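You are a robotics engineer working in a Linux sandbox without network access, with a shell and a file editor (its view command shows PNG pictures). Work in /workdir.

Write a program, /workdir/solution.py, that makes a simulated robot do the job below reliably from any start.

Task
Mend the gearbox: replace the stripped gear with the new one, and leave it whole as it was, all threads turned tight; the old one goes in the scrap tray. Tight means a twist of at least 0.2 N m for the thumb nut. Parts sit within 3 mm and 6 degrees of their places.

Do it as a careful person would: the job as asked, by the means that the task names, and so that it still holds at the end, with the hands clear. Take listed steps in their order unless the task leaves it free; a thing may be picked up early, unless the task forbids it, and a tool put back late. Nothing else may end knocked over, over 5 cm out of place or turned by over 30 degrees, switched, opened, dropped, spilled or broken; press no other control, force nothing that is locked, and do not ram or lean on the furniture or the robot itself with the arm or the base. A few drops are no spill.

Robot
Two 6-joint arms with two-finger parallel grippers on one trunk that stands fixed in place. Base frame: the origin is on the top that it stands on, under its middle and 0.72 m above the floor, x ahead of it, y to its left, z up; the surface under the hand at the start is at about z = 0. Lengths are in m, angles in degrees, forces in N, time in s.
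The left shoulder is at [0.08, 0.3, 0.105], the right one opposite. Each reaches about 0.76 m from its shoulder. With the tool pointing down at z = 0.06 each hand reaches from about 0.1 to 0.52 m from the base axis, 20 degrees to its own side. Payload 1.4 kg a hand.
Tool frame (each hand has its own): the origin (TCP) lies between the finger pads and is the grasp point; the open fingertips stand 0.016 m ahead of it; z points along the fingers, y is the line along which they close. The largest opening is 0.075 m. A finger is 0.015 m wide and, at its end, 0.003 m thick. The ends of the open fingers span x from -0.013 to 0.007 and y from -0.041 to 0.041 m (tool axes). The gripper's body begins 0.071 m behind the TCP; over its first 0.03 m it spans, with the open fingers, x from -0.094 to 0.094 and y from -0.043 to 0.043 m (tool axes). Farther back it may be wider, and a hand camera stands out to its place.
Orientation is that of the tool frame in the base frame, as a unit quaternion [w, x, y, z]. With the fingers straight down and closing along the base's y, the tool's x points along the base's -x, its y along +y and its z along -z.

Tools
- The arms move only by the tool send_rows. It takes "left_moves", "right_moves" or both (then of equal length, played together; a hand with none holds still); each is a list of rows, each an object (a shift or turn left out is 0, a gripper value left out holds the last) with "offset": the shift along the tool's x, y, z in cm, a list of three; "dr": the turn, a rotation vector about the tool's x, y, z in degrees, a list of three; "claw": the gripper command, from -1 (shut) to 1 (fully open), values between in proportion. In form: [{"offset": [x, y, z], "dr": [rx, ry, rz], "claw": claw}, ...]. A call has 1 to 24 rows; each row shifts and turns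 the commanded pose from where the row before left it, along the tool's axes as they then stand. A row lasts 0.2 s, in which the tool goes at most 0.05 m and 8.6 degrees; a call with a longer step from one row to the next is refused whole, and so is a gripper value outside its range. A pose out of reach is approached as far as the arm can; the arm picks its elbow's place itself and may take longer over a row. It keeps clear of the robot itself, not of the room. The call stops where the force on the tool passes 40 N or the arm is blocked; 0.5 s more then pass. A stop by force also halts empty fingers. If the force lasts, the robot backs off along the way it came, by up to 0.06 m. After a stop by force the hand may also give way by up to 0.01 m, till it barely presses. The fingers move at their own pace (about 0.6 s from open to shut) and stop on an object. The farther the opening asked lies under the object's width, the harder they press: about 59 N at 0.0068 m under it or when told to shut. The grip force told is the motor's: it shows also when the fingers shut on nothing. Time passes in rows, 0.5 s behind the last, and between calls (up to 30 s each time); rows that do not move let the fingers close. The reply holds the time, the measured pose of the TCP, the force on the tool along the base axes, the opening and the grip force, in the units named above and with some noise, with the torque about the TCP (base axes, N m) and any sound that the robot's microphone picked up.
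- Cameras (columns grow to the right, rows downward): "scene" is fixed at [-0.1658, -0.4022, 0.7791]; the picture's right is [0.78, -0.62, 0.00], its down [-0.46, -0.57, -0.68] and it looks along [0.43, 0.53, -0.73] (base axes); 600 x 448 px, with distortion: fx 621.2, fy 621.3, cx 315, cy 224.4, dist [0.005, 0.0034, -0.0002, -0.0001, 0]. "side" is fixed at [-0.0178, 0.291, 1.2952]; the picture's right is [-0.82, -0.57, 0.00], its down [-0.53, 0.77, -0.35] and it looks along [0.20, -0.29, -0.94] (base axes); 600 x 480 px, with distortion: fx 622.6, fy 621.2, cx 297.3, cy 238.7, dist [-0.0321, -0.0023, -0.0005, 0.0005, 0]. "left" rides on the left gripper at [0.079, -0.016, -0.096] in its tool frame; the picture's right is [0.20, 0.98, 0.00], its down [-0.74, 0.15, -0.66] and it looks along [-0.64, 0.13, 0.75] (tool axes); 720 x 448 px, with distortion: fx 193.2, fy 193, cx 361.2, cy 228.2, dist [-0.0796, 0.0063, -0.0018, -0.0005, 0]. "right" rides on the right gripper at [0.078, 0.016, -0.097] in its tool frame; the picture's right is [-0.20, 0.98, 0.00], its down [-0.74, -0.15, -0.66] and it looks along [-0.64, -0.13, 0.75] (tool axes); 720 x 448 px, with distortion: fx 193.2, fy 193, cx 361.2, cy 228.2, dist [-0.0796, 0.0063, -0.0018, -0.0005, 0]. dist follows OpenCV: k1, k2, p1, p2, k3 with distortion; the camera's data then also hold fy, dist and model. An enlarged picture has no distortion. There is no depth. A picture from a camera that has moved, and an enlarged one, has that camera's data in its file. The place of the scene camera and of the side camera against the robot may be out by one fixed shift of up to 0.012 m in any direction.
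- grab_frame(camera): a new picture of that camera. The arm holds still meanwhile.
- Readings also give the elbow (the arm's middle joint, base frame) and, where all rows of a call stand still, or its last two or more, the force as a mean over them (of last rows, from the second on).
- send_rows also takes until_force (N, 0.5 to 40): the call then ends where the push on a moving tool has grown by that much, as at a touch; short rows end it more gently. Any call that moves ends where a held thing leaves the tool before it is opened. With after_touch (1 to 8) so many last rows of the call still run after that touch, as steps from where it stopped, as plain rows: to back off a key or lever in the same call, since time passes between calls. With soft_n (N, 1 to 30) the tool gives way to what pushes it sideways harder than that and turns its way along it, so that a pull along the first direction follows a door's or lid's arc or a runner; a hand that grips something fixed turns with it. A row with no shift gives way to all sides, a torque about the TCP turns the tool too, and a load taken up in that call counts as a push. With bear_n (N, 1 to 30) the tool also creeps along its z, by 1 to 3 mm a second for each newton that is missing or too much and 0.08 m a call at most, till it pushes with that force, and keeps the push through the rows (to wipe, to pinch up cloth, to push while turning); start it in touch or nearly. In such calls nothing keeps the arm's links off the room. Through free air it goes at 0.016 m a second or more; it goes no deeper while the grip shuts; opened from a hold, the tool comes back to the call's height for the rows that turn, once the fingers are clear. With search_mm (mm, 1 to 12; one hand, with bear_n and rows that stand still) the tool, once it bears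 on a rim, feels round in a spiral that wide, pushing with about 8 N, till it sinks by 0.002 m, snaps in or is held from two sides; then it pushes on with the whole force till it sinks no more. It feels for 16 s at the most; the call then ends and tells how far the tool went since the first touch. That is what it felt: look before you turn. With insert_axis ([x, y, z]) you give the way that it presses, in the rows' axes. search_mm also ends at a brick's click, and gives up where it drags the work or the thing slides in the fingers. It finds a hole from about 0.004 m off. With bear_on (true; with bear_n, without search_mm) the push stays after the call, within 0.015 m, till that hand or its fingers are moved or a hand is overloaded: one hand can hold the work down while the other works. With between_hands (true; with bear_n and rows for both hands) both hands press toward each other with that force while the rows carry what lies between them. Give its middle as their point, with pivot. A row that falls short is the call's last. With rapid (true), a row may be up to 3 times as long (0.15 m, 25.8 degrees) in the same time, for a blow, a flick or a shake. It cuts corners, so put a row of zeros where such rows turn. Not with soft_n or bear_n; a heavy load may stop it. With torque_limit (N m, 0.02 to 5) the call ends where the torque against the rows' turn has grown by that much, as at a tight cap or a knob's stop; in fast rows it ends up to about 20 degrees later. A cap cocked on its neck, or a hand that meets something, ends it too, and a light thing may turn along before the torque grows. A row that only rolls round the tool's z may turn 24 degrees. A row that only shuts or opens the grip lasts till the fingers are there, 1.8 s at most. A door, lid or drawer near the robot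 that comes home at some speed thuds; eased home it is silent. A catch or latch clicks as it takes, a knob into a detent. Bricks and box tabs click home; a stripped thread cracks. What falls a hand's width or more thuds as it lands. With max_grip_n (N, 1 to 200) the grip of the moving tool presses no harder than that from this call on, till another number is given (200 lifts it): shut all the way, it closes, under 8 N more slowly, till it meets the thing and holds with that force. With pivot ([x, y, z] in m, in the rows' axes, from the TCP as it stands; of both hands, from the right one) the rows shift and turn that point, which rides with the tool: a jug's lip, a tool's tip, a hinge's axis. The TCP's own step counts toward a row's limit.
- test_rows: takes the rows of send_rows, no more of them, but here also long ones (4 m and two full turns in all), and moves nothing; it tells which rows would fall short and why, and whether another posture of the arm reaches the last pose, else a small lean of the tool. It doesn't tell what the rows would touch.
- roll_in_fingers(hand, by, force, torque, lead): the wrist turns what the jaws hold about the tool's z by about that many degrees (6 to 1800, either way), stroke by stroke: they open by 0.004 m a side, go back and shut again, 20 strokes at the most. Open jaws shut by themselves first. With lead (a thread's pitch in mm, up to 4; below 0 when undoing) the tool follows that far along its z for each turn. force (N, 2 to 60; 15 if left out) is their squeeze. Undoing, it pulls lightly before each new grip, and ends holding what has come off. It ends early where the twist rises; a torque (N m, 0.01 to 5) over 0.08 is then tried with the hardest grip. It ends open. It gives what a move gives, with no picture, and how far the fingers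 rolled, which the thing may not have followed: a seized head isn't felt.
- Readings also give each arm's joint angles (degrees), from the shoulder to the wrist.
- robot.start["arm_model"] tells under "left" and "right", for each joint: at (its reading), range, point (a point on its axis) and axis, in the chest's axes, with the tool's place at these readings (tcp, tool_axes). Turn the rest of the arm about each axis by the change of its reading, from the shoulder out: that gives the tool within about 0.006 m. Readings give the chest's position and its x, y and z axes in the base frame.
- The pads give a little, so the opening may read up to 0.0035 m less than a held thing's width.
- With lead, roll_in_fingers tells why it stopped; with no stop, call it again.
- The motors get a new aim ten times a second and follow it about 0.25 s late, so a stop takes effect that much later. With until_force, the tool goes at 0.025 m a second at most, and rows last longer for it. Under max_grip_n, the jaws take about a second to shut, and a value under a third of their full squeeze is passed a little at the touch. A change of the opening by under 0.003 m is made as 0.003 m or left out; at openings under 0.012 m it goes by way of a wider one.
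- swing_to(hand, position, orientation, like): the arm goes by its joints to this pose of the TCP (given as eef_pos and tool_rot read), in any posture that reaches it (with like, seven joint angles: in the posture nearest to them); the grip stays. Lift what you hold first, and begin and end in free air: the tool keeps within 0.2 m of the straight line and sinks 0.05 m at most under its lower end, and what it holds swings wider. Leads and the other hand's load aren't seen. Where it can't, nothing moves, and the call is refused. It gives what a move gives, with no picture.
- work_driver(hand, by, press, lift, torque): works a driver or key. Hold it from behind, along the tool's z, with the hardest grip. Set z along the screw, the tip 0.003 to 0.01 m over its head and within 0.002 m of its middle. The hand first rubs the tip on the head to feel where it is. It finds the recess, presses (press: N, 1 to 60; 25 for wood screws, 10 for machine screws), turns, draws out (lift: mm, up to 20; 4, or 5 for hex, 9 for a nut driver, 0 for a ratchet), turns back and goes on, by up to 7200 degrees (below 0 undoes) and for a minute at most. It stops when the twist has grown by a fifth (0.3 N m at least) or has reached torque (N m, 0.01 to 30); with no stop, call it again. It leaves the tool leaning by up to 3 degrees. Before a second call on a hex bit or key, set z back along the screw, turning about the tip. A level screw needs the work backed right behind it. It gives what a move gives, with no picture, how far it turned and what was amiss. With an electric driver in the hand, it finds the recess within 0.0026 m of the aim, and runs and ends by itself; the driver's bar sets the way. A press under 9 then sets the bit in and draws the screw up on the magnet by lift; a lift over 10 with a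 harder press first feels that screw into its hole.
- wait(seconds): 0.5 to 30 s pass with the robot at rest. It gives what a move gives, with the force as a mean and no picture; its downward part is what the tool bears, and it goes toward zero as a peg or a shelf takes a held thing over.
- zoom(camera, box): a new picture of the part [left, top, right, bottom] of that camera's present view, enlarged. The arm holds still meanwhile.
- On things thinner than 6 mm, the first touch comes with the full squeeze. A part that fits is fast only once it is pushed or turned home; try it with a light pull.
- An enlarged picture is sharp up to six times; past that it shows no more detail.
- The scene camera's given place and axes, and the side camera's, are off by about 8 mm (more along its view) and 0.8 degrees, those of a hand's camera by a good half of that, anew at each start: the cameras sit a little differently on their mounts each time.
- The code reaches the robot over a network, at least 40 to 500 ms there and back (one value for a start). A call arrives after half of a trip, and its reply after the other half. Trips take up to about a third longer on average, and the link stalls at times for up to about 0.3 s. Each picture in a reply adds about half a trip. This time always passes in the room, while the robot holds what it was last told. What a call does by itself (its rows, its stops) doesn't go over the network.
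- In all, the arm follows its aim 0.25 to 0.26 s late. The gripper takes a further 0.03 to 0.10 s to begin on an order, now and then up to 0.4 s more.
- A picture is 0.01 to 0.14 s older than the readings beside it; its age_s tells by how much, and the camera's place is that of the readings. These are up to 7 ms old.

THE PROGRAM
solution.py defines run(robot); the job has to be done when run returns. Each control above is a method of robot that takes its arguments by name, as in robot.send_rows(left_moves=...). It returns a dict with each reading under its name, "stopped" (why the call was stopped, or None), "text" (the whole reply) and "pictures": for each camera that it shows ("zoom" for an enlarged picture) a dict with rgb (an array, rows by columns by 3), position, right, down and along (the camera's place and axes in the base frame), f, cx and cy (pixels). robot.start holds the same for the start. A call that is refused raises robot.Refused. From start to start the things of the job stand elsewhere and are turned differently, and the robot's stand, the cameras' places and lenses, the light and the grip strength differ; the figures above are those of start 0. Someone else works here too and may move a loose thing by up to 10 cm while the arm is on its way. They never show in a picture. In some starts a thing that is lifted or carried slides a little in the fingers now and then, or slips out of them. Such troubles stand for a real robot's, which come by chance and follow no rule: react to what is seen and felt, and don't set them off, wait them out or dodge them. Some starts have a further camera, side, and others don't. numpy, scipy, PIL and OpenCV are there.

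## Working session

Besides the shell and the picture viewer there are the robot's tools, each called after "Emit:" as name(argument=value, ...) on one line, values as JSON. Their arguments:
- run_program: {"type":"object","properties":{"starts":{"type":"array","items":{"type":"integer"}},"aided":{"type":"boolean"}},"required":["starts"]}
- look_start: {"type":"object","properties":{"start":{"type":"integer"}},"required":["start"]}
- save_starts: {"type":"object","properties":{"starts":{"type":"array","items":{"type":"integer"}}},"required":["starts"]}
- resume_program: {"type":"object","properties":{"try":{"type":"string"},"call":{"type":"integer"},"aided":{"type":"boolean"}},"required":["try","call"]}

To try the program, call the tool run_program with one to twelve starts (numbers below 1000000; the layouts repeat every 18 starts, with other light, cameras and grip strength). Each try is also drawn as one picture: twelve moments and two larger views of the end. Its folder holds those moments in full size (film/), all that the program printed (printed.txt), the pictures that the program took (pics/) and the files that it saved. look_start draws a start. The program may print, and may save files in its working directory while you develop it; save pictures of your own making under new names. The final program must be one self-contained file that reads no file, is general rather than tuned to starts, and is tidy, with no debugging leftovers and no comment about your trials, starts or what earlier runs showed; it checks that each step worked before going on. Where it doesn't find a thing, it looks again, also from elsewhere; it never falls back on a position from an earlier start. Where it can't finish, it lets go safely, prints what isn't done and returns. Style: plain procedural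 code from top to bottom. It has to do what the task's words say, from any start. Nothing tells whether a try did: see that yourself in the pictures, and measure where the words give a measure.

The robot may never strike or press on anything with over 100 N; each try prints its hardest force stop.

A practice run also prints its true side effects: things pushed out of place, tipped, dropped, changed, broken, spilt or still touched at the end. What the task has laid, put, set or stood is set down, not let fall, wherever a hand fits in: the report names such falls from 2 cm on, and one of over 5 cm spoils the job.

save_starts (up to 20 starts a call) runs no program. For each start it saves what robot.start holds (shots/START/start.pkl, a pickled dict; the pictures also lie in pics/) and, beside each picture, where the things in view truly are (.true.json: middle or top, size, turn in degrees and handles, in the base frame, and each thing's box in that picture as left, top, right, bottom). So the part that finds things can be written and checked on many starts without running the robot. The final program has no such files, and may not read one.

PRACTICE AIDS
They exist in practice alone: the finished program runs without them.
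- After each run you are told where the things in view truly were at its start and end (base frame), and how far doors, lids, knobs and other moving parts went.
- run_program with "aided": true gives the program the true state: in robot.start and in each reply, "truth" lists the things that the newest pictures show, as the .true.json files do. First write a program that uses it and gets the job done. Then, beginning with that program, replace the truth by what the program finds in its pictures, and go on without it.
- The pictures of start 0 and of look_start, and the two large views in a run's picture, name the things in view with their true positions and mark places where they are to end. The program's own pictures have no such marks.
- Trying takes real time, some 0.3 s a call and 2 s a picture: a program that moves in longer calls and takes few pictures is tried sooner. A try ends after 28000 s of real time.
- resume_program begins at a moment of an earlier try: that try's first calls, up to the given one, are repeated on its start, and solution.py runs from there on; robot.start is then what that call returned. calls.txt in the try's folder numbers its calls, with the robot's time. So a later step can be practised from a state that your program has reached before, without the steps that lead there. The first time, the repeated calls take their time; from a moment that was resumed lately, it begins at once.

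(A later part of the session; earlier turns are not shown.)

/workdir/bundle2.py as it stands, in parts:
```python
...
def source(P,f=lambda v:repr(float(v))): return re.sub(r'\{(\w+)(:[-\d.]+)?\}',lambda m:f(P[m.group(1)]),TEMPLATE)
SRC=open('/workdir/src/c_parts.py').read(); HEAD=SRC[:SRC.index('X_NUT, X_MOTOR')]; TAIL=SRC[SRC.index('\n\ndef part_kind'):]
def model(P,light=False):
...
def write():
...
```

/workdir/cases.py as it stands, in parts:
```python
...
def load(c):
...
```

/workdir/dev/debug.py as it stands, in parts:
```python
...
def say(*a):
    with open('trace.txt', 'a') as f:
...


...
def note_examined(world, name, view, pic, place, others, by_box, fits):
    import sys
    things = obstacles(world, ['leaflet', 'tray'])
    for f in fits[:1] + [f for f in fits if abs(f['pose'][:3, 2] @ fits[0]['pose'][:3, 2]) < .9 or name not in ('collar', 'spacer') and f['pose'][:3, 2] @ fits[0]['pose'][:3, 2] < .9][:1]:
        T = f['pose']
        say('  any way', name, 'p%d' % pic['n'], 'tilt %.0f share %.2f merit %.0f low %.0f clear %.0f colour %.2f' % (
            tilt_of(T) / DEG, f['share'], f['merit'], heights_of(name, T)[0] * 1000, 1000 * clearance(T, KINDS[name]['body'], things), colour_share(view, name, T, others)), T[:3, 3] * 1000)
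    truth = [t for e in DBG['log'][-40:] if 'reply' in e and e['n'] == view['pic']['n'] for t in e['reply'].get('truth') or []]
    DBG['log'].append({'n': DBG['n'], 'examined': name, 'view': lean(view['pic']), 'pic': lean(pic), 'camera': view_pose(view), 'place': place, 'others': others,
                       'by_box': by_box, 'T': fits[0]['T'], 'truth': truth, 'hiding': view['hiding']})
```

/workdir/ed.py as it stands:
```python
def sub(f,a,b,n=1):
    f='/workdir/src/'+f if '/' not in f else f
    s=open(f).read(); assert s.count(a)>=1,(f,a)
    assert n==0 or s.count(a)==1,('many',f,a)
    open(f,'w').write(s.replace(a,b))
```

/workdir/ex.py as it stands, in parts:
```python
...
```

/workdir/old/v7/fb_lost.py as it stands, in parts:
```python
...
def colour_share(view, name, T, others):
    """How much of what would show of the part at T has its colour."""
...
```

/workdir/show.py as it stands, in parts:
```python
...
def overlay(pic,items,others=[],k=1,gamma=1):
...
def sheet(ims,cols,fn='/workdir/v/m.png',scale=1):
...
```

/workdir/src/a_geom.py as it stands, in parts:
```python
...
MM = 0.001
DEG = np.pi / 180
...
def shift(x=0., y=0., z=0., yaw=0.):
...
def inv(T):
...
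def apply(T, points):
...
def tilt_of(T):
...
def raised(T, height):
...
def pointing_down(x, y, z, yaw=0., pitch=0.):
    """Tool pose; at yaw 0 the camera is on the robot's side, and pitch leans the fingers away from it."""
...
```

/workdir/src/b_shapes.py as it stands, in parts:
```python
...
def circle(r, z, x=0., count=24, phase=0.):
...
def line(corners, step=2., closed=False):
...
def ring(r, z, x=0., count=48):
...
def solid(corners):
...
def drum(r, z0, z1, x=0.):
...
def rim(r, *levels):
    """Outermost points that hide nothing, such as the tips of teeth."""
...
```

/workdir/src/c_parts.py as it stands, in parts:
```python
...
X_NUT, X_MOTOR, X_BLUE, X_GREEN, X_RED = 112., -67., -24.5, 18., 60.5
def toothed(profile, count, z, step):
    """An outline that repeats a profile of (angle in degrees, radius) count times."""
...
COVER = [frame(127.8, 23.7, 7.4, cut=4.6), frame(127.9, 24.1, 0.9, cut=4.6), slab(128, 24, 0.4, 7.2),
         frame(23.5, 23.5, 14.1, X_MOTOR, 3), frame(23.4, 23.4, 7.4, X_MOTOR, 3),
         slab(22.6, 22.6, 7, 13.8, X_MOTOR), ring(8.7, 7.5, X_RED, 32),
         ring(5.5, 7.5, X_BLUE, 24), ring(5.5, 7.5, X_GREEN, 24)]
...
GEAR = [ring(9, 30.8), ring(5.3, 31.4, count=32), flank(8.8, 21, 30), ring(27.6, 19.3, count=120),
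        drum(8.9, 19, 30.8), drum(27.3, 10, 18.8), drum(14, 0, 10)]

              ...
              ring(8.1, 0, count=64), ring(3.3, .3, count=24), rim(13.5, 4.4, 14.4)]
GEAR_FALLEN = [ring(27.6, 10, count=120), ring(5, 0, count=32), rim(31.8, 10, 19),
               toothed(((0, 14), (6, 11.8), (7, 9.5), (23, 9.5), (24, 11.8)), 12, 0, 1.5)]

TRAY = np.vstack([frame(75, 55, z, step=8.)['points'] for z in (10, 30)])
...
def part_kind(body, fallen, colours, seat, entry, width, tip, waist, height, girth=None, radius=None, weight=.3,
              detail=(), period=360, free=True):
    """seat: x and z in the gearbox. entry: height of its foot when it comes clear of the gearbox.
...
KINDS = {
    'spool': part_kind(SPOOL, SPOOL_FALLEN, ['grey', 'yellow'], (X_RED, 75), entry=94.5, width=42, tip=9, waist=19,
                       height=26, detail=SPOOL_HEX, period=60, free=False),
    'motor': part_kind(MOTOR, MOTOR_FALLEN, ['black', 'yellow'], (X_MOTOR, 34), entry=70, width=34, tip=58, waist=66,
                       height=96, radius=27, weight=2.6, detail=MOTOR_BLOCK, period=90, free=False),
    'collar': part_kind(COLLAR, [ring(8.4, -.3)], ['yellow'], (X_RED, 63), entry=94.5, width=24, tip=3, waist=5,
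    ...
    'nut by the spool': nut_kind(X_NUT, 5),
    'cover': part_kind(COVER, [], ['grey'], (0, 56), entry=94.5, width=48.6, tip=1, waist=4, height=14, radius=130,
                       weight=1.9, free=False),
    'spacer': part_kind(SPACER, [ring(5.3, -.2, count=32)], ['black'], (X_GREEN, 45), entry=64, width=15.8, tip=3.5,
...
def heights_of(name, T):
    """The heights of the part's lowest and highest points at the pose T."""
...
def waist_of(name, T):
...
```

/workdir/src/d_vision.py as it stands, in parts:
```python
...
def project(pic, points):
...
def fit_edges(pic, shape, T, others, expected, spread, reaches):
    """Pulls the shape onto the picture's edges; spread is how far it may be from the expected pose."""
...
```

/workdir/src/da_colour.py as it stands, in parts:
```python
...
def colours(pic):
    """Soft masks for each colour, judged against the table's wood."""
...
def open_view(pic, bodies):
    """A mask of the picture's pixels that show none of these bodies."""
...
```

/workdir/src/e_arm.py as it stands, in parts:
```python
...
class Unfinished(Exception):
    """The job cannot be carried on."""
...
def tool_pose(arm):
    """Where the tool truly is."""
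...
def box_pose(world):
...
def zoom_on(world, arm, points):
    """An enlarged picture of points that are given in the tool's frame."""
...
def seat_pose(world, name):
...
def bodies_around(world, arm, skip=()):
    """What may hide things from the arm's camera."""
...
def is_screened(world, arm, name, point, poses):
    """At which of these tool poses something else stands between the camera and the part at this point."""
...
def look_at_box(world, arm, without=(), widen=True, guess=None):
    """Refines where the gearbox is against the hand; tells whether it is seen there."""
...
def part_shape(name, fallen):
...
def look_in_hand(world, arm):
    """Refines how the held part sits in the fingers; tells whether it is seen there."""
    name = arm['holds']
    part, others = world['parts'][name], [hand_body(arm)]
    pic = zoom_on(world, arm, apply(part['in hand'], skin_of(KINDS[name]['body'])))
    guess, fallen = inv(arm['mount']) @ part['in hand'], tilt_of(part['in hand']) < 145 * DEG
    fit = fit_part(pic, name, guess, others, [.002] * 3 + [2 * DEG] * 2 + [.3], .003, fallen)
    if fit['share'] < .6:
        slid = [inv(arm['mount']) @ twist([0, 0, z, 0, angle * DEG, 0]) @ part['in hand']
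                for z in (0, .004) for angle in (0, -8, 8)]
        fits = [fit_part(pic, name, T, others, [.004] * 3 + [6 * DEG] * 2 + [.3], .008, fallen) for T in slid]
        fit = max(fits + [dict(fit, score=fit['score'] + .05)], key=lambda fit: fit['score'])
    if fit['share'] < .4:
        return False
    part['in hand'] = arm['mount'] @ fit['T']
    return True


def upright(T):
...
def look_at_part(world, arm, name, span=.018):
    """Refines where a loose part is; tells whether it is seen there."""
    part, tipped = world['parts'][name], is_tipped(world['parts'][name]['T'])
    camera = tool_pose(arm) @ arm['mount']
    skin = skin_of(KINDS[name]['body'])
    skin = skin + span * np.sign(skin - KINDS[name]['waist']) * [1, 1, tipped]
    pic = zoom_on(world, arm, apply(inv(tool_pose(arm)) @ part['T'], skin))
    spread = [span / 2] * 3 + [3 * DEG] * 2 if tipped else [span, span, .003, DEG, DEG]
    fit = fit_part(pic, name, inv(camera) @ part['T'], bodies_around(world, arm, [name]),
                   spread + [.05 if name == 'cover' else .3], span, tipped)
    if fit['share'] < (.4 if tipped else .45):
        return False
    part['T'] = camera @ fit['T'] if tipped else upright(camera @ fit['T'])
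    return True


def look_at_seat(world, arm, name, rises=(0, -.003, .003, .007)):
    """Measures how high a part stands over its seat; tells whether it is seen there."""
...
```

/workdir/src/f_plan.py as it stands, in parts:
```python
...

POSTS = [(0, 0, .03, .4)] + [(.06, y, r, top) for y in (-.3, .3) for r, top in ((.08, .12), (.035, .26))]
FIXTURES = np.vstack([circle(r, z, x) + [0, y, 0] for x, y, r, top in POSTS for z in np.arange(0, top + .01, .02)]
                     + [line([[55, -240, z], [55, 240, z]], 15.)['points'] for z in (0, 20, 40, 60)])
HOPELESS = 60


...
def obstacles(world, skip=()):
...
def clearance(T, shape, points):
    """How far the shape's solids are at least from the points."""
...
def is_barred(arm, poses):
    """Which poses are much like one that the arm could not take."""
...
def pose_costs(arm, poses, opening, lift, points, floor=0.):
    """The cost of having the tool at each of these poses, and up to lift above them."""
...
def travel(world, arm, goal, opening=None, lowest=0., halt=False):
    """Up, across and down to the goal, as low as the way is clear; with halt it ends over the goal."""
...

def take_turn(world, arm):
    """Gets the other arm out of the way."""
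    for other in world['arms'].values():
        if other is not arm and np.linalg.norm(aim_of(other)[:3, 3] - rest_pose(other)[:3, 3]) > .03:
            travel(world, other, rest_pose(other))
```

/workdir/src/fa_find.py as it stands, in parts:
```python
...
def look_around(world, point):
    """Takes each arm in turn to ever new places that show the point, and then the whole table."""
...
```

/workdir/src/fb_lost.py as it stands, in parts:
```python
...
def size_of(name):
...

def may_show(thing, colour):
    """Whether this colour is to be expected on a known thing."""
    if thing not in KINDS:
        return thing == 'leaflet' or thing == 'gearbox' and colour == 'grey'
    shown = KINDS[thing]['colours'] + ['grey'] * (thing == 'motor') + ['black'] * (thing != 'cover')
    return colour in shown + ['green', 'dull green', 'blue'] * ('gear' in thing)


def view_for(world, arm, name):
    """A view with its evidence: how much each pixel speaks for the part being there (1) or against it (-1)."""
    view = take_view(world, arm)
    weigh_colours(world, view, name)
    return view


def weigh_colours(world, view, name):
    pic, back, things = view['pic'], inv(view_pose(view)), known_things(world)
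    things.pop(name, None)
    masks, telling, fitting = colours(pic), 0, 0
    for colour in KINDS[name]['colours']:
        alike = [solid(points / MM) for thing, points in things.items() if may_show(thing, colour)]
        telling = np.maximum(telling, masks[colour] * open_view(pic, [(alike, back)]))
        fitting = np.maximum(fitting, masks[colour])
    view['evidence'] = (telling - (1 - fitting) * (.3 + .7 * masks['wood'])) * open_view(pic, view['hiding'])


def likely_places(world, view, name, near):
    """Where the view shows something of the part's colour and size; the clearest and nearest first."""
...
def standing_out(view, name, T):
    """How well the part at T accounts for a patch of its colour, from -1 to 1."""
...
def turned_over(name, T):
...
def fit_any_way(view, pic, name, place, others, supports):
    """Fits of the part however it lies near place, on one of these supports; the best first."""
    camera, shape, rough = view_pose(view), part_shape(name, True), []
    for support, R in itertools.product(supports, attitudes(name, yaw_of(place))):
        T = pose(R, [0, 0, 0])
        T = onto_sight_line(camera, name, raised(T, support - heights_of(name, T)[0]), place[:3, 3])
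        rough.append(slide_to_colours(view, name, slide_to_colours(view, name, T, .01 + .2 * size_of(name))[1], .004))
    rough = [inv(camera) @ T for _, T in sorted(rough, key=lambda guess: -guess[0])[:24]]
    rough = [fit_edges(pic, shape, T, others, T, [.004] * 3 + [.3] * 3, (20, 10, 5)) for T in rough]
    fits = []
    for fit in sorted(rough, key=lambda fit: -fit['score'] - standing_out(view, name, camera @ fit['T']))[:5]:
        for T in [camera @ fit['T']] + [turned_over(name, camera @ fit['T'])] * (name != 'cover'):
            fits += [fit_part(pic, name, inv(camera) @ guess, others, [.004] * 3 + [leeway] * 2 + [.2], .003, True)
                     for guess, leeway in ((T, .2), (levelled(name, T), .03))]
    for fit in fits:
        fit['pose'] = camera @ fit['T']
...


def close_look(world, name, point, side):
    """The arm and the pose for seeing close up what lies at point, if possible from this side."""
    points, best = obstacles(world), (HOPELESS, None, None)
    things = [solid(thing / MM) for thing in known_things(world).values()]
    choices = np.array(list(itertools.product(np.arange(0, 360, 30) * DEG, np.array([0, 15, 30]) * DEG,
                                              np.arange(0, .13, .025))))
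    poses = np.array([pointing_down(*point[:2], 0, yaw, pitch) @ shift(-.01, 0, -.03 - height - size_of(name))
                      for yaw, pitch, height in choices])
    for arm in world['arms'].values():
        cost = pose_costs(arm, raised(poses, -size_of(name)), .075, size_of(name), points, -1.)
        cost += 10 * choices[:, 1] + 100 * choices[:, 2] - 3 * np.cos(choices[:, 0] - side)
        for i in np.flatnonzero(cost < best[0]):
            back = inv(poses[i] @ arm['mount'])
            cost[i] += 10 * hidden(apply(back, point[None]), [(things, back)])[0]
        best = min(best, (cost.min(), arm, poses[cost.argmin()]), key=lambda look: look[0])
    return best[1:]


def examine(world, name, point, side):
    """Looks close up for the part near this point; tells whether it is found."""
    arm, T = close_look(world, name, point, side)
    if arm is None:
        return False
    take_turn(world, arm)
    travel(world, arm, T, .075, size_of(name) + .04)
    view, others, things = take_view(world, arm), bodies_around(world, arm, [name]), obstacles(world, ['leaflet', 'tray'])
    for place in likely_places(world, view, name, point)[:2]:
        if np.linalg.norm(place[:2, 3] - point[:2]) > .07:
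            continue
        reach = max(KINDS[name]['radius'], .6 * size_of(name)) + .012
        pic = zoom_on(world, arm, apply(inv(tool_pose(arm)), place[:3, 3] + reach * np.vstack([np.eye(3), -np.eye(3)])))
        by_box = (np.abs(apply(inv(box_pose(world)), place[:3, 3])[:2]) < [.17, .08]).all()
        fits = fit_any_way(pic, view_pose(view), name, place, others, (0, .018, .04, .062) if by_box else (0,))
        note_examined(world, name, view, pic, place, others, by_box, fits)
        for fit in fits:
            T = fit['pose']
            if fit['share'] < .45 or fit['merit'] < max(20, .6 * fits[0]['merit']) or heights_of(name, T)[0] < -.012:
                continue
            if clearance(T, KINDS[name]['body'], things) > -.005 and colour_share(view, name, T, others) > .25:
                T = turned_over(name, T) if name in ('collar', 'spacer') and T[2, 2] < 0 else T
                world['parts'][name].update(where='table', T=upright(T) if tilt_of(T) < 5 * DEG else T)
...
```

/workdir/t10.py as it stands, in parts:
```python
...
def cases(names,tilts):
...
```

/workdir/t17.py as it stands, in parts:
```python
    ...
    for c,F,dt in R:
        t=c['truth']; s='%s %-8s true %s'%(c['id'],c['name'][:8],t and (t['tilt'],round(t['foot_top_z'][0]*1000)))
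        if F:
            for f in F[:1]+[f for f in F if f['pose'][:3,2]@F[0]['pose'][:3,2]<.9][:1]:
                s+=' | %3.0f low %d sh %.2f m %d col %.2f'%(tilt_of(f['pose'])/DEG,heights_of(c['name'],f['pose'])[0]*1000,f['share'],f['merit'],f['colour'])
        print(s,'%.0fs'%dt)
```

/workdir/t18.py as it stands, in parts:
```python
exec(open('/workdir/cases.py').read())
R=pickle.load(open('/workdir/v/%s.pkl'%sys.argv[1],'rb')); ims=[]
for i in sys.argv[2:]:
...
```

View /workdir/v/m.png

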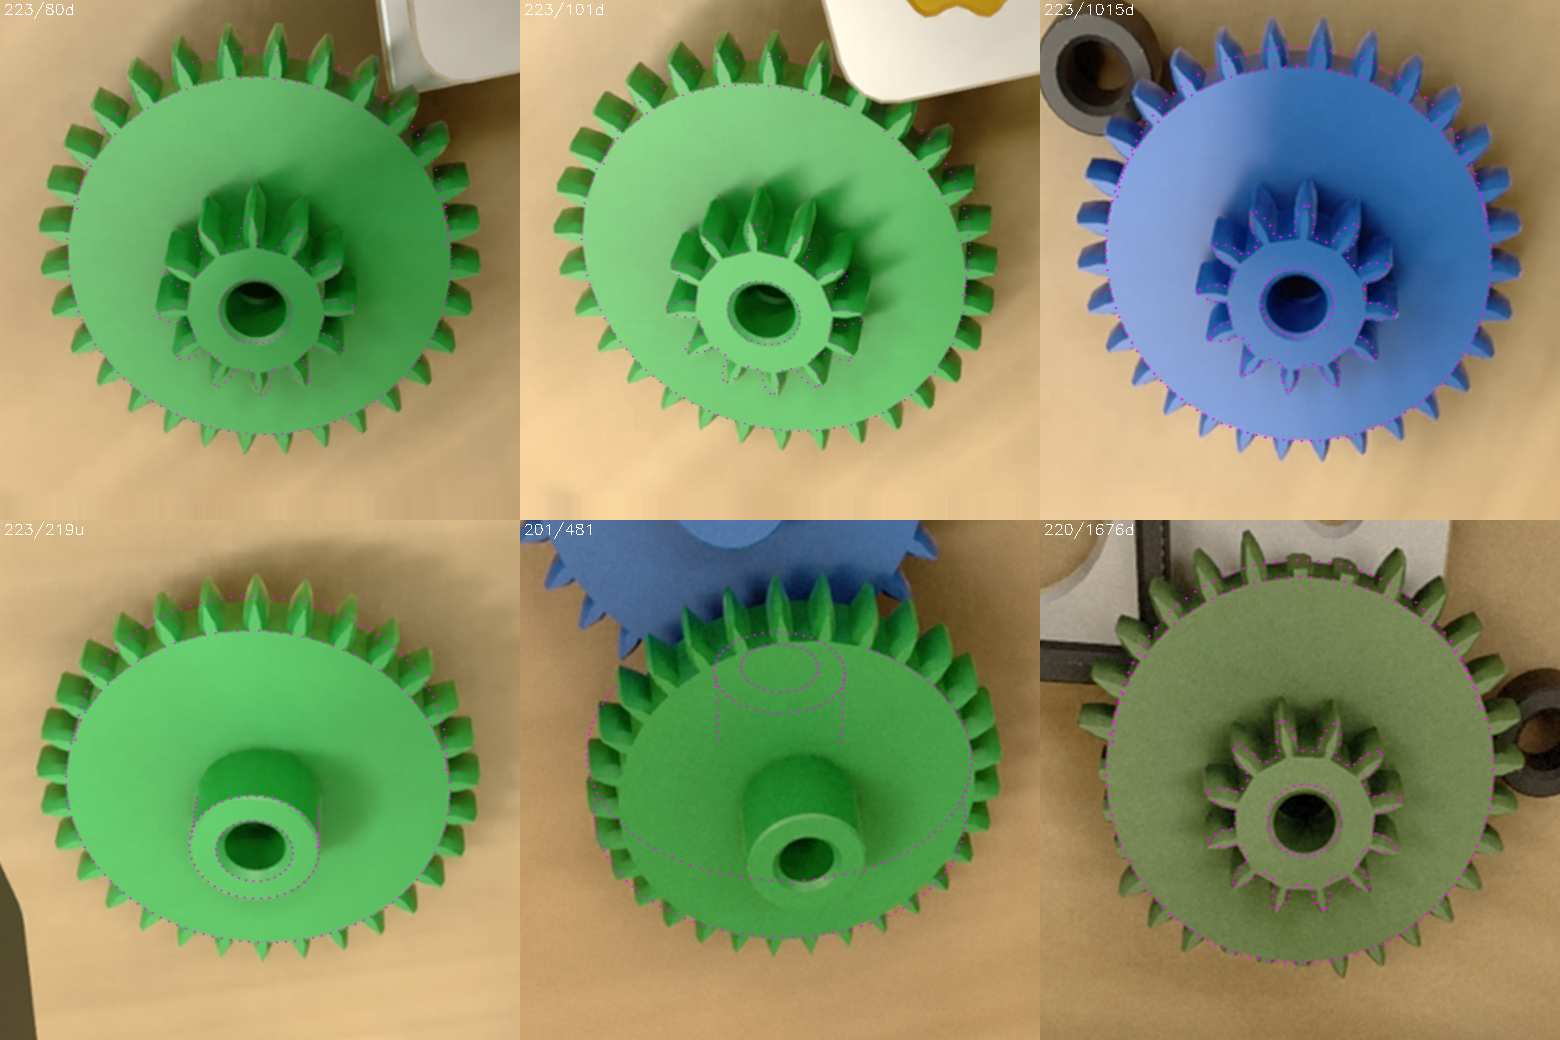

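```bash
cd /workdir && cat > t19.py <<'EOF'
exec(open('/workdir/cases.py').read())
R=pickle.load(open('/workdir/v/gear.pkl','rb')); C=[]
for c,F,_ in R:
    if c['truth'] and c['truth']['tilt']>170:
        f=[f for f in F if f['pose'][2,2]<-.9][0]; C.append({'pic':load(c)[2],'T':f['T'],'o':c['others']})
def make(P):
    prof=((0,P['rt']),(P['a1'],P['r1']),(P['a2'],P['r0']),(30-P['a2'],P['r0']),(30-P['a1'],P['r1']))
    foot=((0,P['Rt']),(P['A1'],P['R1']),(P['A2'],P['R0']),(30-P['A2'],P['R0']),(30-P['A1'],P['R1']))
    s=[drum(27.3,10,18.8),drum(8.9,19,30.8),drum(9.5,0,10),ring(P['rw'],P['zw'],count=120),ring(P['rh'],P['zh'],count=32),toothed(prof,12,P['z0'],1.2)]
    if P['foot']: s+=[toothed(foot,12,P['zf'],1.2)]
    if P['tips']: s+=[line([p,p+[0,0,7]],1.2) for p in circle(P['rv'],2.5,count=12)]
    if P['ring']: s+=[ring(P['rr'],0,count=48)]
    return s
def value(P):
    s=make(P); F=[fit_edges(c['pic'],s,c['T'],c['o'],c['T'],[.002]*3+[.03,.03,.1],(5,3)) for c in C]
    return np.mean([f['good']*(1-.3/f['share']) for f in F]),F
P=dict(rt=14,a1=6,r1=11.8,a2=7,r0=9.5,z0=0,rw=27.6,zw=10,rh=5,zh=0,Rt=14,A1=6,R1=11.8,A2=7,R0=9.5,zf=10,rv=14,rr=9.6,foot=0,tips=0,ring=0)
def tune(P,keys):
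    best,F=value(P)
    for st in (.4,.2):
        for k in keys:
            for d in (st,-st):
                while True:
                    Q=dict(P); Q[k]=round(P[k]+d*(3 if k[0] in 'aA' else 1.5 if k[0]=='z' else .7),2); v,G=value(Q)
                    if v>best+.1: best,P,F=v,Q,G
                    else: break
    print(round(best,1),{k:P[k] for k in keys},np.array([f['share'] for f in F]),flush=True); return P
print(value(P)[0])
P=tune(P,'a1 a2 rt r1 r0 z0 rw zw rh zh'.split())
tune(dict(P,foot=1),'A1 A2 Rt R1 R0 zf'.split()); tune(dict(P,tips=1),['rv']); tune(dict(P,ring=1),['rr'])
EOF
export OMP_NUM_THREADS=1 OPENBLAS_NUM_THREADS=1; time python3 t19.py
```

```text
56.841263721778006
77.3 {'a1': 6.6, 'a2': 7.6, 'rt': 14.42, 'r1': 11.66, 'r0': 9.5, 'z0': 0.6, 'rw': 27.18, 'zw': 10, 'rh': 5.28, 'zh': 0.6} [0.59 0.58 0.58 0.63 0.59 0.63 0.59 0.61]
79.9 {'A1': 3.6, 'A2': 7, 'Rt': 13.72, 'R1': 11.52, 'R0': 9.22, 'zf': 10} [0.57 0.52 0.52 0.56 0.53 0.57 0.56 0.55]
97.1 {'rv': 13.86} [0.59 0.58 0.58 0.61 0.59 0.63 0.59 0.61]
81.1 {'rr': 9.6} [0.57 0.55 0.56 0.55 0.56 0.6  0.57 0.58]
real	0m12.287s
user	0m11.896s
sys	0m0.376s
```

```bash
cd /workdir && python3 - <<'EOF'
from ed import sub
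sub('c_parts.py',"""drum(8.9, 19, 30.8), drum(27.3, 10, 18.8), drum(14, 0, 10)]""","""drum(8.9, 19, 30.8), drum(27.3, 10, 18.8), drum(9.4, .6, 10), rim(14, 0)]""")
sub('c_parts.py',"""GEAR_FALLEN = [ring(27.6, 10, count=120), ring(5, 0, count=32), rim(31.8, 10, 19),
               toothed(((0, 14), (6, 11.8), (7, 9.5), (23, 9.5), (24, 11.8)), 12, 0, 1.5)]
""","""GEAR_FALLEN = [ring(27.2, 10, count=120), ring(5.3, .6, count=32), rim(31.8, 10, 19),
               toothed(((0, 14.4), (6.6, 11.7), (7.6, 9.5), (22.4, 9.5), (23.4, 11.7)), 12, .6, 1.2)]
GEAR_FALLEN += [line([tip, tip + [0, 0, 7]], 1.2) for tip in circle(13.9, 2.5, count=12)]
""")
sub('fb_lost.py',"['green', 'dull green', 'blue'] * ('gear' in thing)","['green', 'dull green'] * ('green' in shown[0])")
sub('fb_lost.py',"key=lambda guess: -guess[0])[:24]]","key=lambda guess: -guess[0])[:40]]")
EOF
export OMP_NUM_THREADS=1 OPENBLAS_NUM_THREADS=1; cat >> t17.py <<'EOF'
EOF
python3 - <<'EOF'
import re
s=open('/workdir/t17.py').read()
s=s.replace("        print(s,'%.0fs'%dt)","""        fine=bool(F) and t and abs((tilt_of(F[0]['pose'])/DEG-t['tilt']+90)%(180 if c['name'] in ('collar','spacer') else 720)-90)<8 and F[0]['share']>.5 and F[0]['colour']>.4 and all(f['merit']<.8*F[0]['merit'] or abs(f['pose'][:3,2]@F[0]['pose'][:3,2])>.9 and c['name'] in ('collar','spacer') or f['pose'][:3,2]@F[0]['pose'][:3,2]>.9 for f in F)
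        if not fine and (F or t): print(s)
    print(len(R),'cases')""")
open('/workdir/t17.py','w').write(s)
EOF
PX=.2 python3 t17.py all gear motor collar spacer cover | cut -c1-130
```

```text
223/80 new gear true (177, -1) | 177 low 0 sh 0.47 m 77 col 0.95 |   4 low -1 sh 0.48 m 55 col 0.95
223/96 new gear true (177, -1) | 177 low 0 sh 0.48 m 82 col 0.95 |   3 low -1 sh 0.46 m 49 col 0.95
223/191 new gear true (177, -2) | 177 low 0 sh 0.49 m 90 col 0.95 |   3 low 0 sh 0.46 m 48 col 0.95
204/451 stripped true (180, 7) | 180 low 8 sh 0.50 m 95 col 0.75 |   1 low 6 sh 0.48 m 56 col 0.76
212/414 blue gea true (65, -4) |  64 low 11 sh 0.39 m 24 col 0.94 |  31 low 42 sh 0.20 m -22 col 0.83
217/343 motor    true (93, -2) |  93 low 0 sh 0.67 m 140 col 0.06 |  89 low -8 sh 0.33 m 4 col -0.21
220/594 motor    true None | 120 low -2 sh 0.29 m -4 col 0.62 |  62 low 1 sh 0.27 m -5 col 0.66
220/609 motor    true (93, -2) |  93 low -1 sh 0.65 m 140 col 0.07 |  71 low -1 sh 0.37 m 30 col -0.07
220/632 motor    true (93, -2) |  94 low -2 sh 0.64 m 133 col 0.02 | 111 low -18 sh 0.28 m -2 col -0.26
220/655 motor    true (0, 0) |   1 low -1 sh 0.61 m 86 col 0.38 |  60 low 2 sh 0.28 m -4 col 0.26
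223/350 motor    true (93, -2) |  94 low -1 sh 0.66 m 141 col -0.01 | 107 low -26 sh 0.33 m 13 col -0.07
223/374 motor    true (0, 0) |   1 low 0 sh 0.62 m 95 col 0.21 | 177 low -1 sh 0.29 m -1 col 0.11
200/95 motor    true (93, -2) |  94 low 2 sh 0.66 m 133 col -0.10 |  94 low 0 sh 0.25 m -14 col -0.15
201/101 motor    true (93, -2) |  94 low -4 sh 0.65 m 129 col -0.09 |  67 low -12 sh 0.38 m 21 col -0.16
201/234 nut by t true (0, 0) |  14 low 6 sh 0.68 m 75 col 0.93 | 180 low 10 sh 0.44 m 38 col 0.96
202/97 motor    true (0, 0) | 176 low 3 sh 0.40 m 23 col 0.42 |  55 low 12 sh 0.33 m 4 col 0.29
203/98 motor    true (93, -2) |  89 low -7 sh 0.47 m 35 col -0.21 |  93 low -3 sh 0.25 m -9 col -0.31
204/95 motor    true (93, -2) |  93 low -2 sh 0.61 m 135 col -0.02 |  88 low -4 sh 0.25 m -16 col -0.28
205/100 motor    true (0, 0) | 176 low 7 sh 0.33 m 6 col 0.20 |   4 low 8 sh 0.24 m -16 col 0.15
206/105 motor    true (93, -2) |  92 low -3 sh 0.59 m 117 col 0.02 |  62 low -5 sh 0.23 m -18 col -0.08
212/98 motor    true (93, -2)
202/126 collar   true (90, -4)
200/391 spacer   true (180, 0)
201/390 spacer   true (0, 0) | 180 low -2 sh 0.84 m 67 col 0.12 |   0 low -2 sh 0.84 m 67 col 0.16
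202/381 spacer   true (0, 0) | 179 low 1 sh 0.88 m 45 col 0.15 |   1 low 2 sh 0.89 m 45 col 0.13
203/485 spacer   true (180, 0) | 179 low -3 sh 0.75 m 55 col -0.25 |   1 low -3 sh 0.75 m 55 col -0.26
204/384 spacer   true (90, -3) |  85 low 14 sh 0.72 m 54 col -0.00 |  91 low 1 sh 0.70 m 52 col 0.14
205/414 spacer   true (0, 0) | 179 low -2 sh 0.76 m 55 col 0.29 |   1 low -2 sh 0.75 m 55 col 0.28
212/383 spacer   true (180, 0) |   1 low 0 sh 0.81 m 63 col 0.17 | 179 low -1 sh 0.81 m 63 col 0.15
220/1268 cover    true None |   9 low 0 sh 0.75 m 242 col 0.58
223/918 cover    true (177, -7) |  11 low 0 sh 0.75 m 249 col 0.77
200/362 cover    true (0, 0) |  12 low -12 sh 0.71 m 246 col 0.70
202/353 cover    true (178, -7) |   6 low 2 sh 0.75 m 230 col 0.45
93 cases
```

```bash
cd /workdir && cat > t20.py <<'EOF'
exec(open('/workdir/cases.py').read())
R=pickle.load(open('/workdir/v/%s.pkl'%sys.argv[1],'rb')); ims=[];ev=[]
for i in sys.argv[2:]:
    c,F,_=[r for r in R if r[0]['id']==i][0]; w,view,p=load(c)
    P=apply(inv(c['camera']),c['near']); u=project(view['pic'],P); h=int((size_of(c['name'])*.7+.015)*view['pic']['f']/P[2])
    E=(view['evidence']*127+128).clip(0,255).astype(np.uint8); E=np.dstack([E]*3)
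    for L,im in ((ims,view['pic']['rgb']),(ev,E)): L.append(cv2.resize(cv2.getRectSubPix(im,(2*h,2*h),(float(u[0]),float(u[1]))),(200,200),interpolation=cv2.INTER_CUBIC))
    cv2.putText(ims[-1],i,(3,14),0,.5,(255,255,255),1)
    m=colours(view['pic'])
sheet(ims+ev,len(ims))
EOF
python3 t20.py all 217/343 223/350 212/98 202/97 200/391 203/485 202/126 204/384
```

```text
(no output)
```

View /workdir/v/m.png

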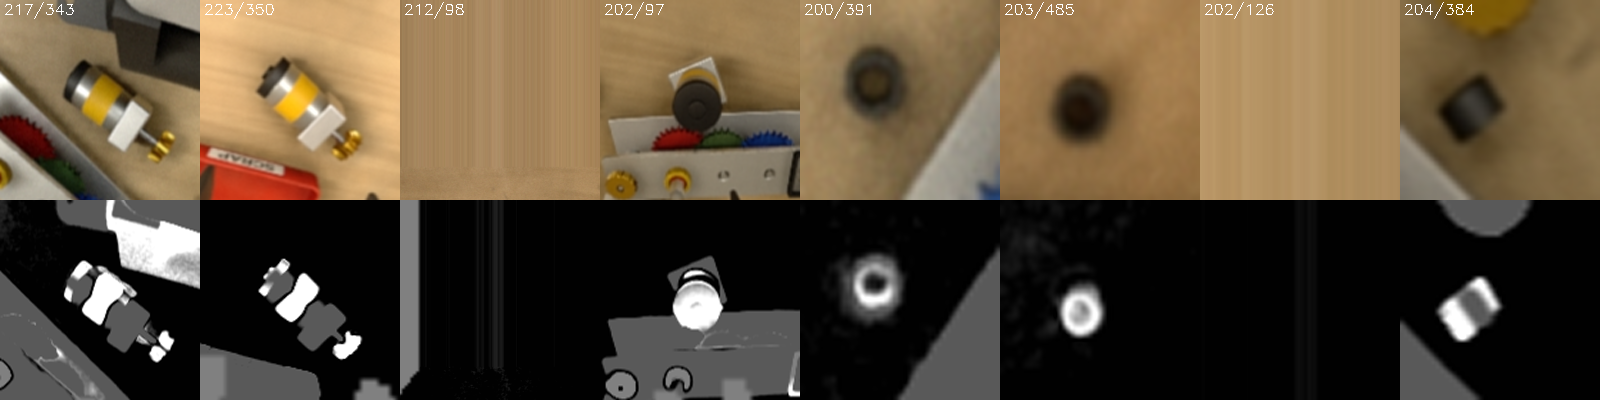

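```bash
cd /workdir && python3 - <<'EOF'
from ed import sub
sub('c_parts.py',"['black', 'yellow'], (X_MOTOR, 34), entry=70, width=34, tip=58, waist=66,\n                       height=96,","['black', 'yellow', 'grey'], (X_MOTOR, 34), entry=70, width=34, tip=58,\n                       waist=66, height=96,")
sub('c_parts.py',"part_kind(COVER, [], ['grey'], (0, 56), entry=94.5, width=48.6, tip=1, waist=4, height=14, radius=130,\n                       weight","part_kind(COVER, [], ['grey', 'black'], (0, 56), entry=94.5, width=48.6, tip=1, waist=4, height=14,\n                       radius=130, weight")
sub('f_plan.py',"""POSTS = [(0, 0, .03, .4)] + [(.06, y, r, top) for y in (-.3, .3) for r, top in ((.08, .12), (.035, .26))]
FIXTURES = np.vstack([circle(r, z, x) + [0, y, 0] for x, y, r, top in POSTS for z in np.arange(0, top + .01, .02)]
                     + [line([[55, -240, z], [55, 240, z]], 15.)['points'] for z in (0, 20, 40, 60)])
""","""POSTS = [(0, 0, .03, .4)] + [(.06, y, r, top) for y in (-.3, .3) for r, top in ((.08, .12), (.035, .26))]
STAND = [np.vstack([circle(r, z, x) + [0, y, 0] for z in np.arange(0, top + .01, .02)]) for x, y, r, top in POSTS]
STAND += [np.vstack([line([[x, -240, z], [x, 240, z]], 15.)['points'] for x in (50, 55) for z in (0, 20, 40, 60)])]
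FIXTURES = np.vstack(STAND)
""")
s=open('src/fb_lost.py').read()
a=s.index('def may_show'); b=s.index('def view_for')
s=s[:a]+'''def may_show(world, thing, colour):
    """Whether this colour is to be expected on a known thing; the bore of a loose part looks black."""
    if thing not in KINDS:
        return thing == 'leaflet' or thing == 'gearbox' and colour == 'grey'
    shown = KINDS[thing]['colours'] + ['black'] * (world['parts'][thing]['where'] == 'table')
    return colour in shown or 'green' in colour and 'green' in shown[0]


'''+s[b:]
s=s.replace("""        alike = [solid(points / MM) for thing, points in things.items() if may_show(thing, colour)]
        telling = np.maximum(telling, masks[colour] * open_view(pic, [(alike, back)]))
""","""        alike = [points for thing, points in things.items() if may_show(world, thing, colour)]
        alike = [solid(points / MM) for points in alike + STAND * (colour in ('black', 'grey'))]
        telling = np.maximum(telling, masks[colour] * open_view(pic, [(alike, back)]))
""")
a=s.index('def close_look')
s=s[:a]+'''def close_look(world, name, point, side):
    """The arm and the pose for seeing close up what lies at point, if possible from this side."""
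    points, best = obstacles(world), (HOPELESS, None, None)
    choices = np.array(list(itertools.product(np.arange(0, 360, 30) * DEG, np.array([0, 15, 30]) * DEG,
                                              np.arange(0, .13, .025))))
    poses = np.array([pointing_down(*point[:2], 0, yaw, pitch) @ shift(-.01, 0, -.03 - height - size_of(name))
                      for yaw, pitch, height in choices])
    for arm in world['arms'].values():
        cost = pose_costs(arm, raised(poses, -size_of(name)), .075, size_of(name), points, -1.)
        cost += 10 * choices[:, 1] + 100 * choices[:, 2] - 3 * np.cos(choices[:, 0] - side)
        cost += 10 * is_screened(world, arm, name, point, poses) + 1e3 * is_barred(arm, poses)
        best = min(best, (cost.min(), arm, poses[cost.argmin()]), key=lambda look: look[0])
    return best[1:]


def is_credible(world, arm, name, fit):
    """Whether edges and colour agree on the part, in plain sight and where there is room for it."""
    T, things = fit['pose'], obstacles(world, ['leaflet', 'tray'])
    return (fit['share'] > max(.35, .6 - .5 * fit['colour']) and fit['merit'] > 20 and heights_of(name, T)[0] > -.012
            and clearance(T, KINDS[name]['body'], things) > -.005
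            and not is_screened(world, arm, name, waist_of(name, T), tool_pose(arm)[None])[0])


def examine(world, name, point, side):
    """Looks close up for the part near this point; tells whether it is found."""
    arm, T = close_look(world, name, point, side)
    if arm is None:
        return False
    take_turn(world, arm)
    travel(world, arm, T, .075, size_of(name) + .04)
    view, others = view_for(world, arm, name), bodies_around(world, arm, [name])
    for place in likely_places(world, view, name, point)[:2]:
        if np.linalg.norm(place[:2, 3] - point[:2]) > .07:
            continue
        reach = (max(KINDS[name]['radius'], .6 * size_of(name)) + .018) * np.vstack([np.eye(3), -np.eye(3)])
        pic = zoom_on(world, arm, apply(inv(tool_pose(arm)), place[:3, 3] + reach))
        by_box = (np.abs(apply(inv(box_pose(world)), place[:3, 3])[:2]) < [.17, .08]).all()
        fits = fit_any_way(view, pic, name, place, others, (0, .018, .04, .062) if by_box else (0,))
        note_examined(world, name, view, pic, place, others, by_box, fits)
        for fit in fits:
            if fit['merit'] > .6 * fits[0]['merit'] and is_credible(world, arm, name, fit):
                T = fit['pose']
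                T = turned_over(name, T) if name in ('collar', 'spacer') and T[2, 2] < 0 else T
                world['parts'][name].update(where='table', T=upright(T) if tilt_of(T) < 5 * DEG else T)
                say('FOUND', name, T[:3, 3] * 1000, tilt_of(T) / DEG, fit['share'], fit['merit'])
                return True
    return False


def is_on_its_pin(world, arm, name):
    part, kind = world['parts'][name], KINDS[name]
    part['rise'] = 0.
    if not look_at_seat(world, arm, name, np.arange(0, kind['entry'] - kind['seat'][2, 3], .004)):
        return False
    return standing_out(view_for(world, arm, name), name, raised(seat_pose(world, name), part['rise'])) > -.15


def find_part(world, name):
    """Looks for a part on its pin, if it was last near it, and then all over the table."""
    part = world['parts'][name]
    last, examined = part['T'][:3, 3], []
    over_pin = np.linalg.norm(apply(inv(seat_pose(world, name)), last)[:2]) < .02
    if part['placed'] == 'table' and examine(world, name, waist_of(name, part['T']) * [1, 1, 0] + [0, 0, .01], 0):
        return
    for arm in look_around(world, last):
        if over_pin and is_on_its_pin(world, arm, name):
            part['where'] = 'box'
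            return
        look_at_box(world, arm)
        for T in likely_places(world, view_for(world, arm, name), name, last)[:2]:
            times = sum(np.linalg.norm(T[:3, 3] - point) < .03 for point in examined)
            examined.append(T[:3, 3])
            if times < 3 and examine(world, name, T[:3, 3], 2.1 * times):
                return
    raise Unfinished('the %s is not to be found' % name)
'''
open('src/fb_lost.py','w').write(s)
sub('fa_find.py',"""        take_turn(world, arm)
        travel(world, arm, T, None if arm['holds'] else .03, .18)
        yield arm
""","""        if not is_barred(arm, T[None])[0]:
            take_turn(world, arm)
            travel(world, arm, T, None if arm['holds'] else .03, .18)
            yield arm
""")
sub('e_arm.py',"if fit['share'] < (.4 if tipped else .45):","if fit['share'] < (.33 if tipped else .45):")
sub('e_arm.py',"""    if fit['share'] < .4:
        return False
    part['in hand']""","""    if fit['share'] < (.33 if fallen else .4):
        return False
    part['in hand']""")
sub('/workdir/dev/debug.py',"colour_share(view, name, T, others))","f['colour'])")
EOF
export OMP_NUM_THREADS=1 OPENBLAS_NUM_THREADS=1; PX=.2 python3 t17.py mc 'winch' cover | cut -c1-130; python3 - <<'EOF'
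exec(open('/workdir/cases.py').read())
R=pickle.load(open('/workdir/v/mc.pkl','rb')); ims=[]
for c,F,_ in R:
    print(c['id'],c['truth'] and (c['truth']['tilt'],c['truth']['foot_top_z']), F and [(round(tilt_of(f['pose'])/DEG,1),round(f['merit'])) for f in F[:10]])
    if c['id'] in ('220/1268','223/918','200/362') or c['id'].startswith('220/11') and len(ims)<1:
        p=load(c)[2]; ims.append(overlay(p,[(part_shape('cover',True),F[0]['T'])],c['others'],gamma=.8)); cv2.putText(ims[-1],c['id'],(3,14),0,.5,(255,255,255),1)
sheet(ims,2)
EOF
```

```text
220/1268 cover    true None |   9 low 0 sh 0.75 m 242 col 0.65
223/918 cover    true (177, -7) |  11 low 0 sh 0.75 m 249 col 0.79
200/362 cover    true (0, 0) |  12 low -12 sh 0.71 m 246 col 0.71
202/353 cover    true (178, -7) |   6 low 2 sh 0.75 m 230 col 0.48
11 cases
220/1169 (15, [0.0, 0.026]) [(np.float64(9.1), 244), (np.float64(9.1), 244), (np.float64(8.7), 244), (np.float64(9.0), 244), (np.float64(0.8), 208), (np.float64(0.8), 208), (np.float64(0.8), 207), (np.float64(0.8), 205), (np.float64(0.5), 166), (np.float64(1.9), 162)]
220/1268 None [(np.float64(9.0), 242), (np.float64(1.2), 207), (np.float64(0.7), 159), (np.float64(0.7), 158), (np.float64(0.9), 158), (np.float64(0.6), 157), (np.float64(1.4), 148), (np.float64(6.8), 122), (np.float64(6.1), 120), (np.float64(8.0), 117)]
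223/918 (177, [-0.007, 0.022]) [(np.float64(10.6), 250), (np.float64(10.5), 249), (np.float64(5.1), 188), (np.float64(5.1), 188), (np.float64(7.2), 172), (np.float64(7.4), 171), (np.float64(7.4), 171), (np.float64(8.1), 144), (np.float64(8.1), 143), (np.float64(8.0), 143)]
200/362 (0, [0.0, 0.014]) [(np.float64(12.0), 246), (np.float64(11.3), 243), (np.float64(11.1), 242), (np.float64(10.6), 239), (np.float64(0.9), 230), (np.float64(0.8), 229), (np.float64(0.9), 228), (np.float64(0.9), 228), (np.float64(15.8), 176), (np.float64(3.4), 102)]
201/361 (0, [0.0, 0.014]) [(np.float64(2.1), 342), (np.float64(2.1), 342), (np.float64(2.1), 342), (np.float64(2.1), 342), (np.float64(2.1), 341), (np.float64(1.7), 339), (np.float64(1.7), 339), (np.float64(1.7), 339), (np.float64(1.7), 339), (np.float64(1.7), 339)]
202/353 (178, [-0.007, 0.017]) [(np.float64(6.0), 230), (np.float64(5.8), 224), (np.float64(5.8), 224), (np.float64(6.4), 207), (np.float64(9.1), 168), (np.float64(9.5), 167), (np.float64(9.2), 166), (np.float64(9.7), 165), (np.float64(9.1), 165), (np.float64(5.6), 145)]
203/455 (0, [0.0, 0.014]) [(np.float64(3.8), 326), (np.float64(3.8), 326), (np.float64(3.8), 326), (np.float64(3.8), 325), (np.float64(3.8), 325), (np.float64(8.0), 318), (np.float64(7.1), 314), (np.float64(7.2), 313), (np.float64(7.1), 313), (np.float64(7.0), 313)]
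204/356 (0, [0.0, 0.014]) [(np.float64(0.5), 232), (np.float64(0.5), 232), (np.float64(0.5), 232), (np.float64(0.5), 232), (np.float64(0.5), 232), (np.float64(0.5), 231), (np.float64(0.5), 231), (np.float64(0.5), 231), (np.float64(0.5), 231), (np.float64(0.5), 231)]
205/383 (0, [0.0, 0.014]) [(np.float64(3.5), 312), (np.float64(3.5), 312), (np.float64(3.5), 312), (np.float64(3.5), 312), (np.float64(3.5), 312), (np.float64(5.7), 293), (np.float64(5.8), 293), (np.float64(5.8), 293), (np.float64(5.8), 293), (np.float64(5.8), 292)]
206/374 (0, [0.0, 0.014]) [(np.float64(2.0), 199), (np.float64(2.0), 199), (np.float64(1.9), 197), (np.float64(1.9), 197), (np.float64(1.9), 197), (np.float64(1.8), 194), (np.float64(1.9), 194), (np.float64(1.7), 193), (np.float64(1.9), 193), (np.float64(1.7), 193)]
212/355 (0, [0.0, 0.014]) [(np.float64(2.8), 280), (np.float64(2.8), 280), (np.float64(2.8), 280), (np.float64(2.9), 279), (np.float64(2.9), 279), (np.float64(4.9), 265), (np.float64(4.9), 265), (np.float64(4.8), 264), (np.float64(4.9), 264), (np.float64(4.9), 264)]
```

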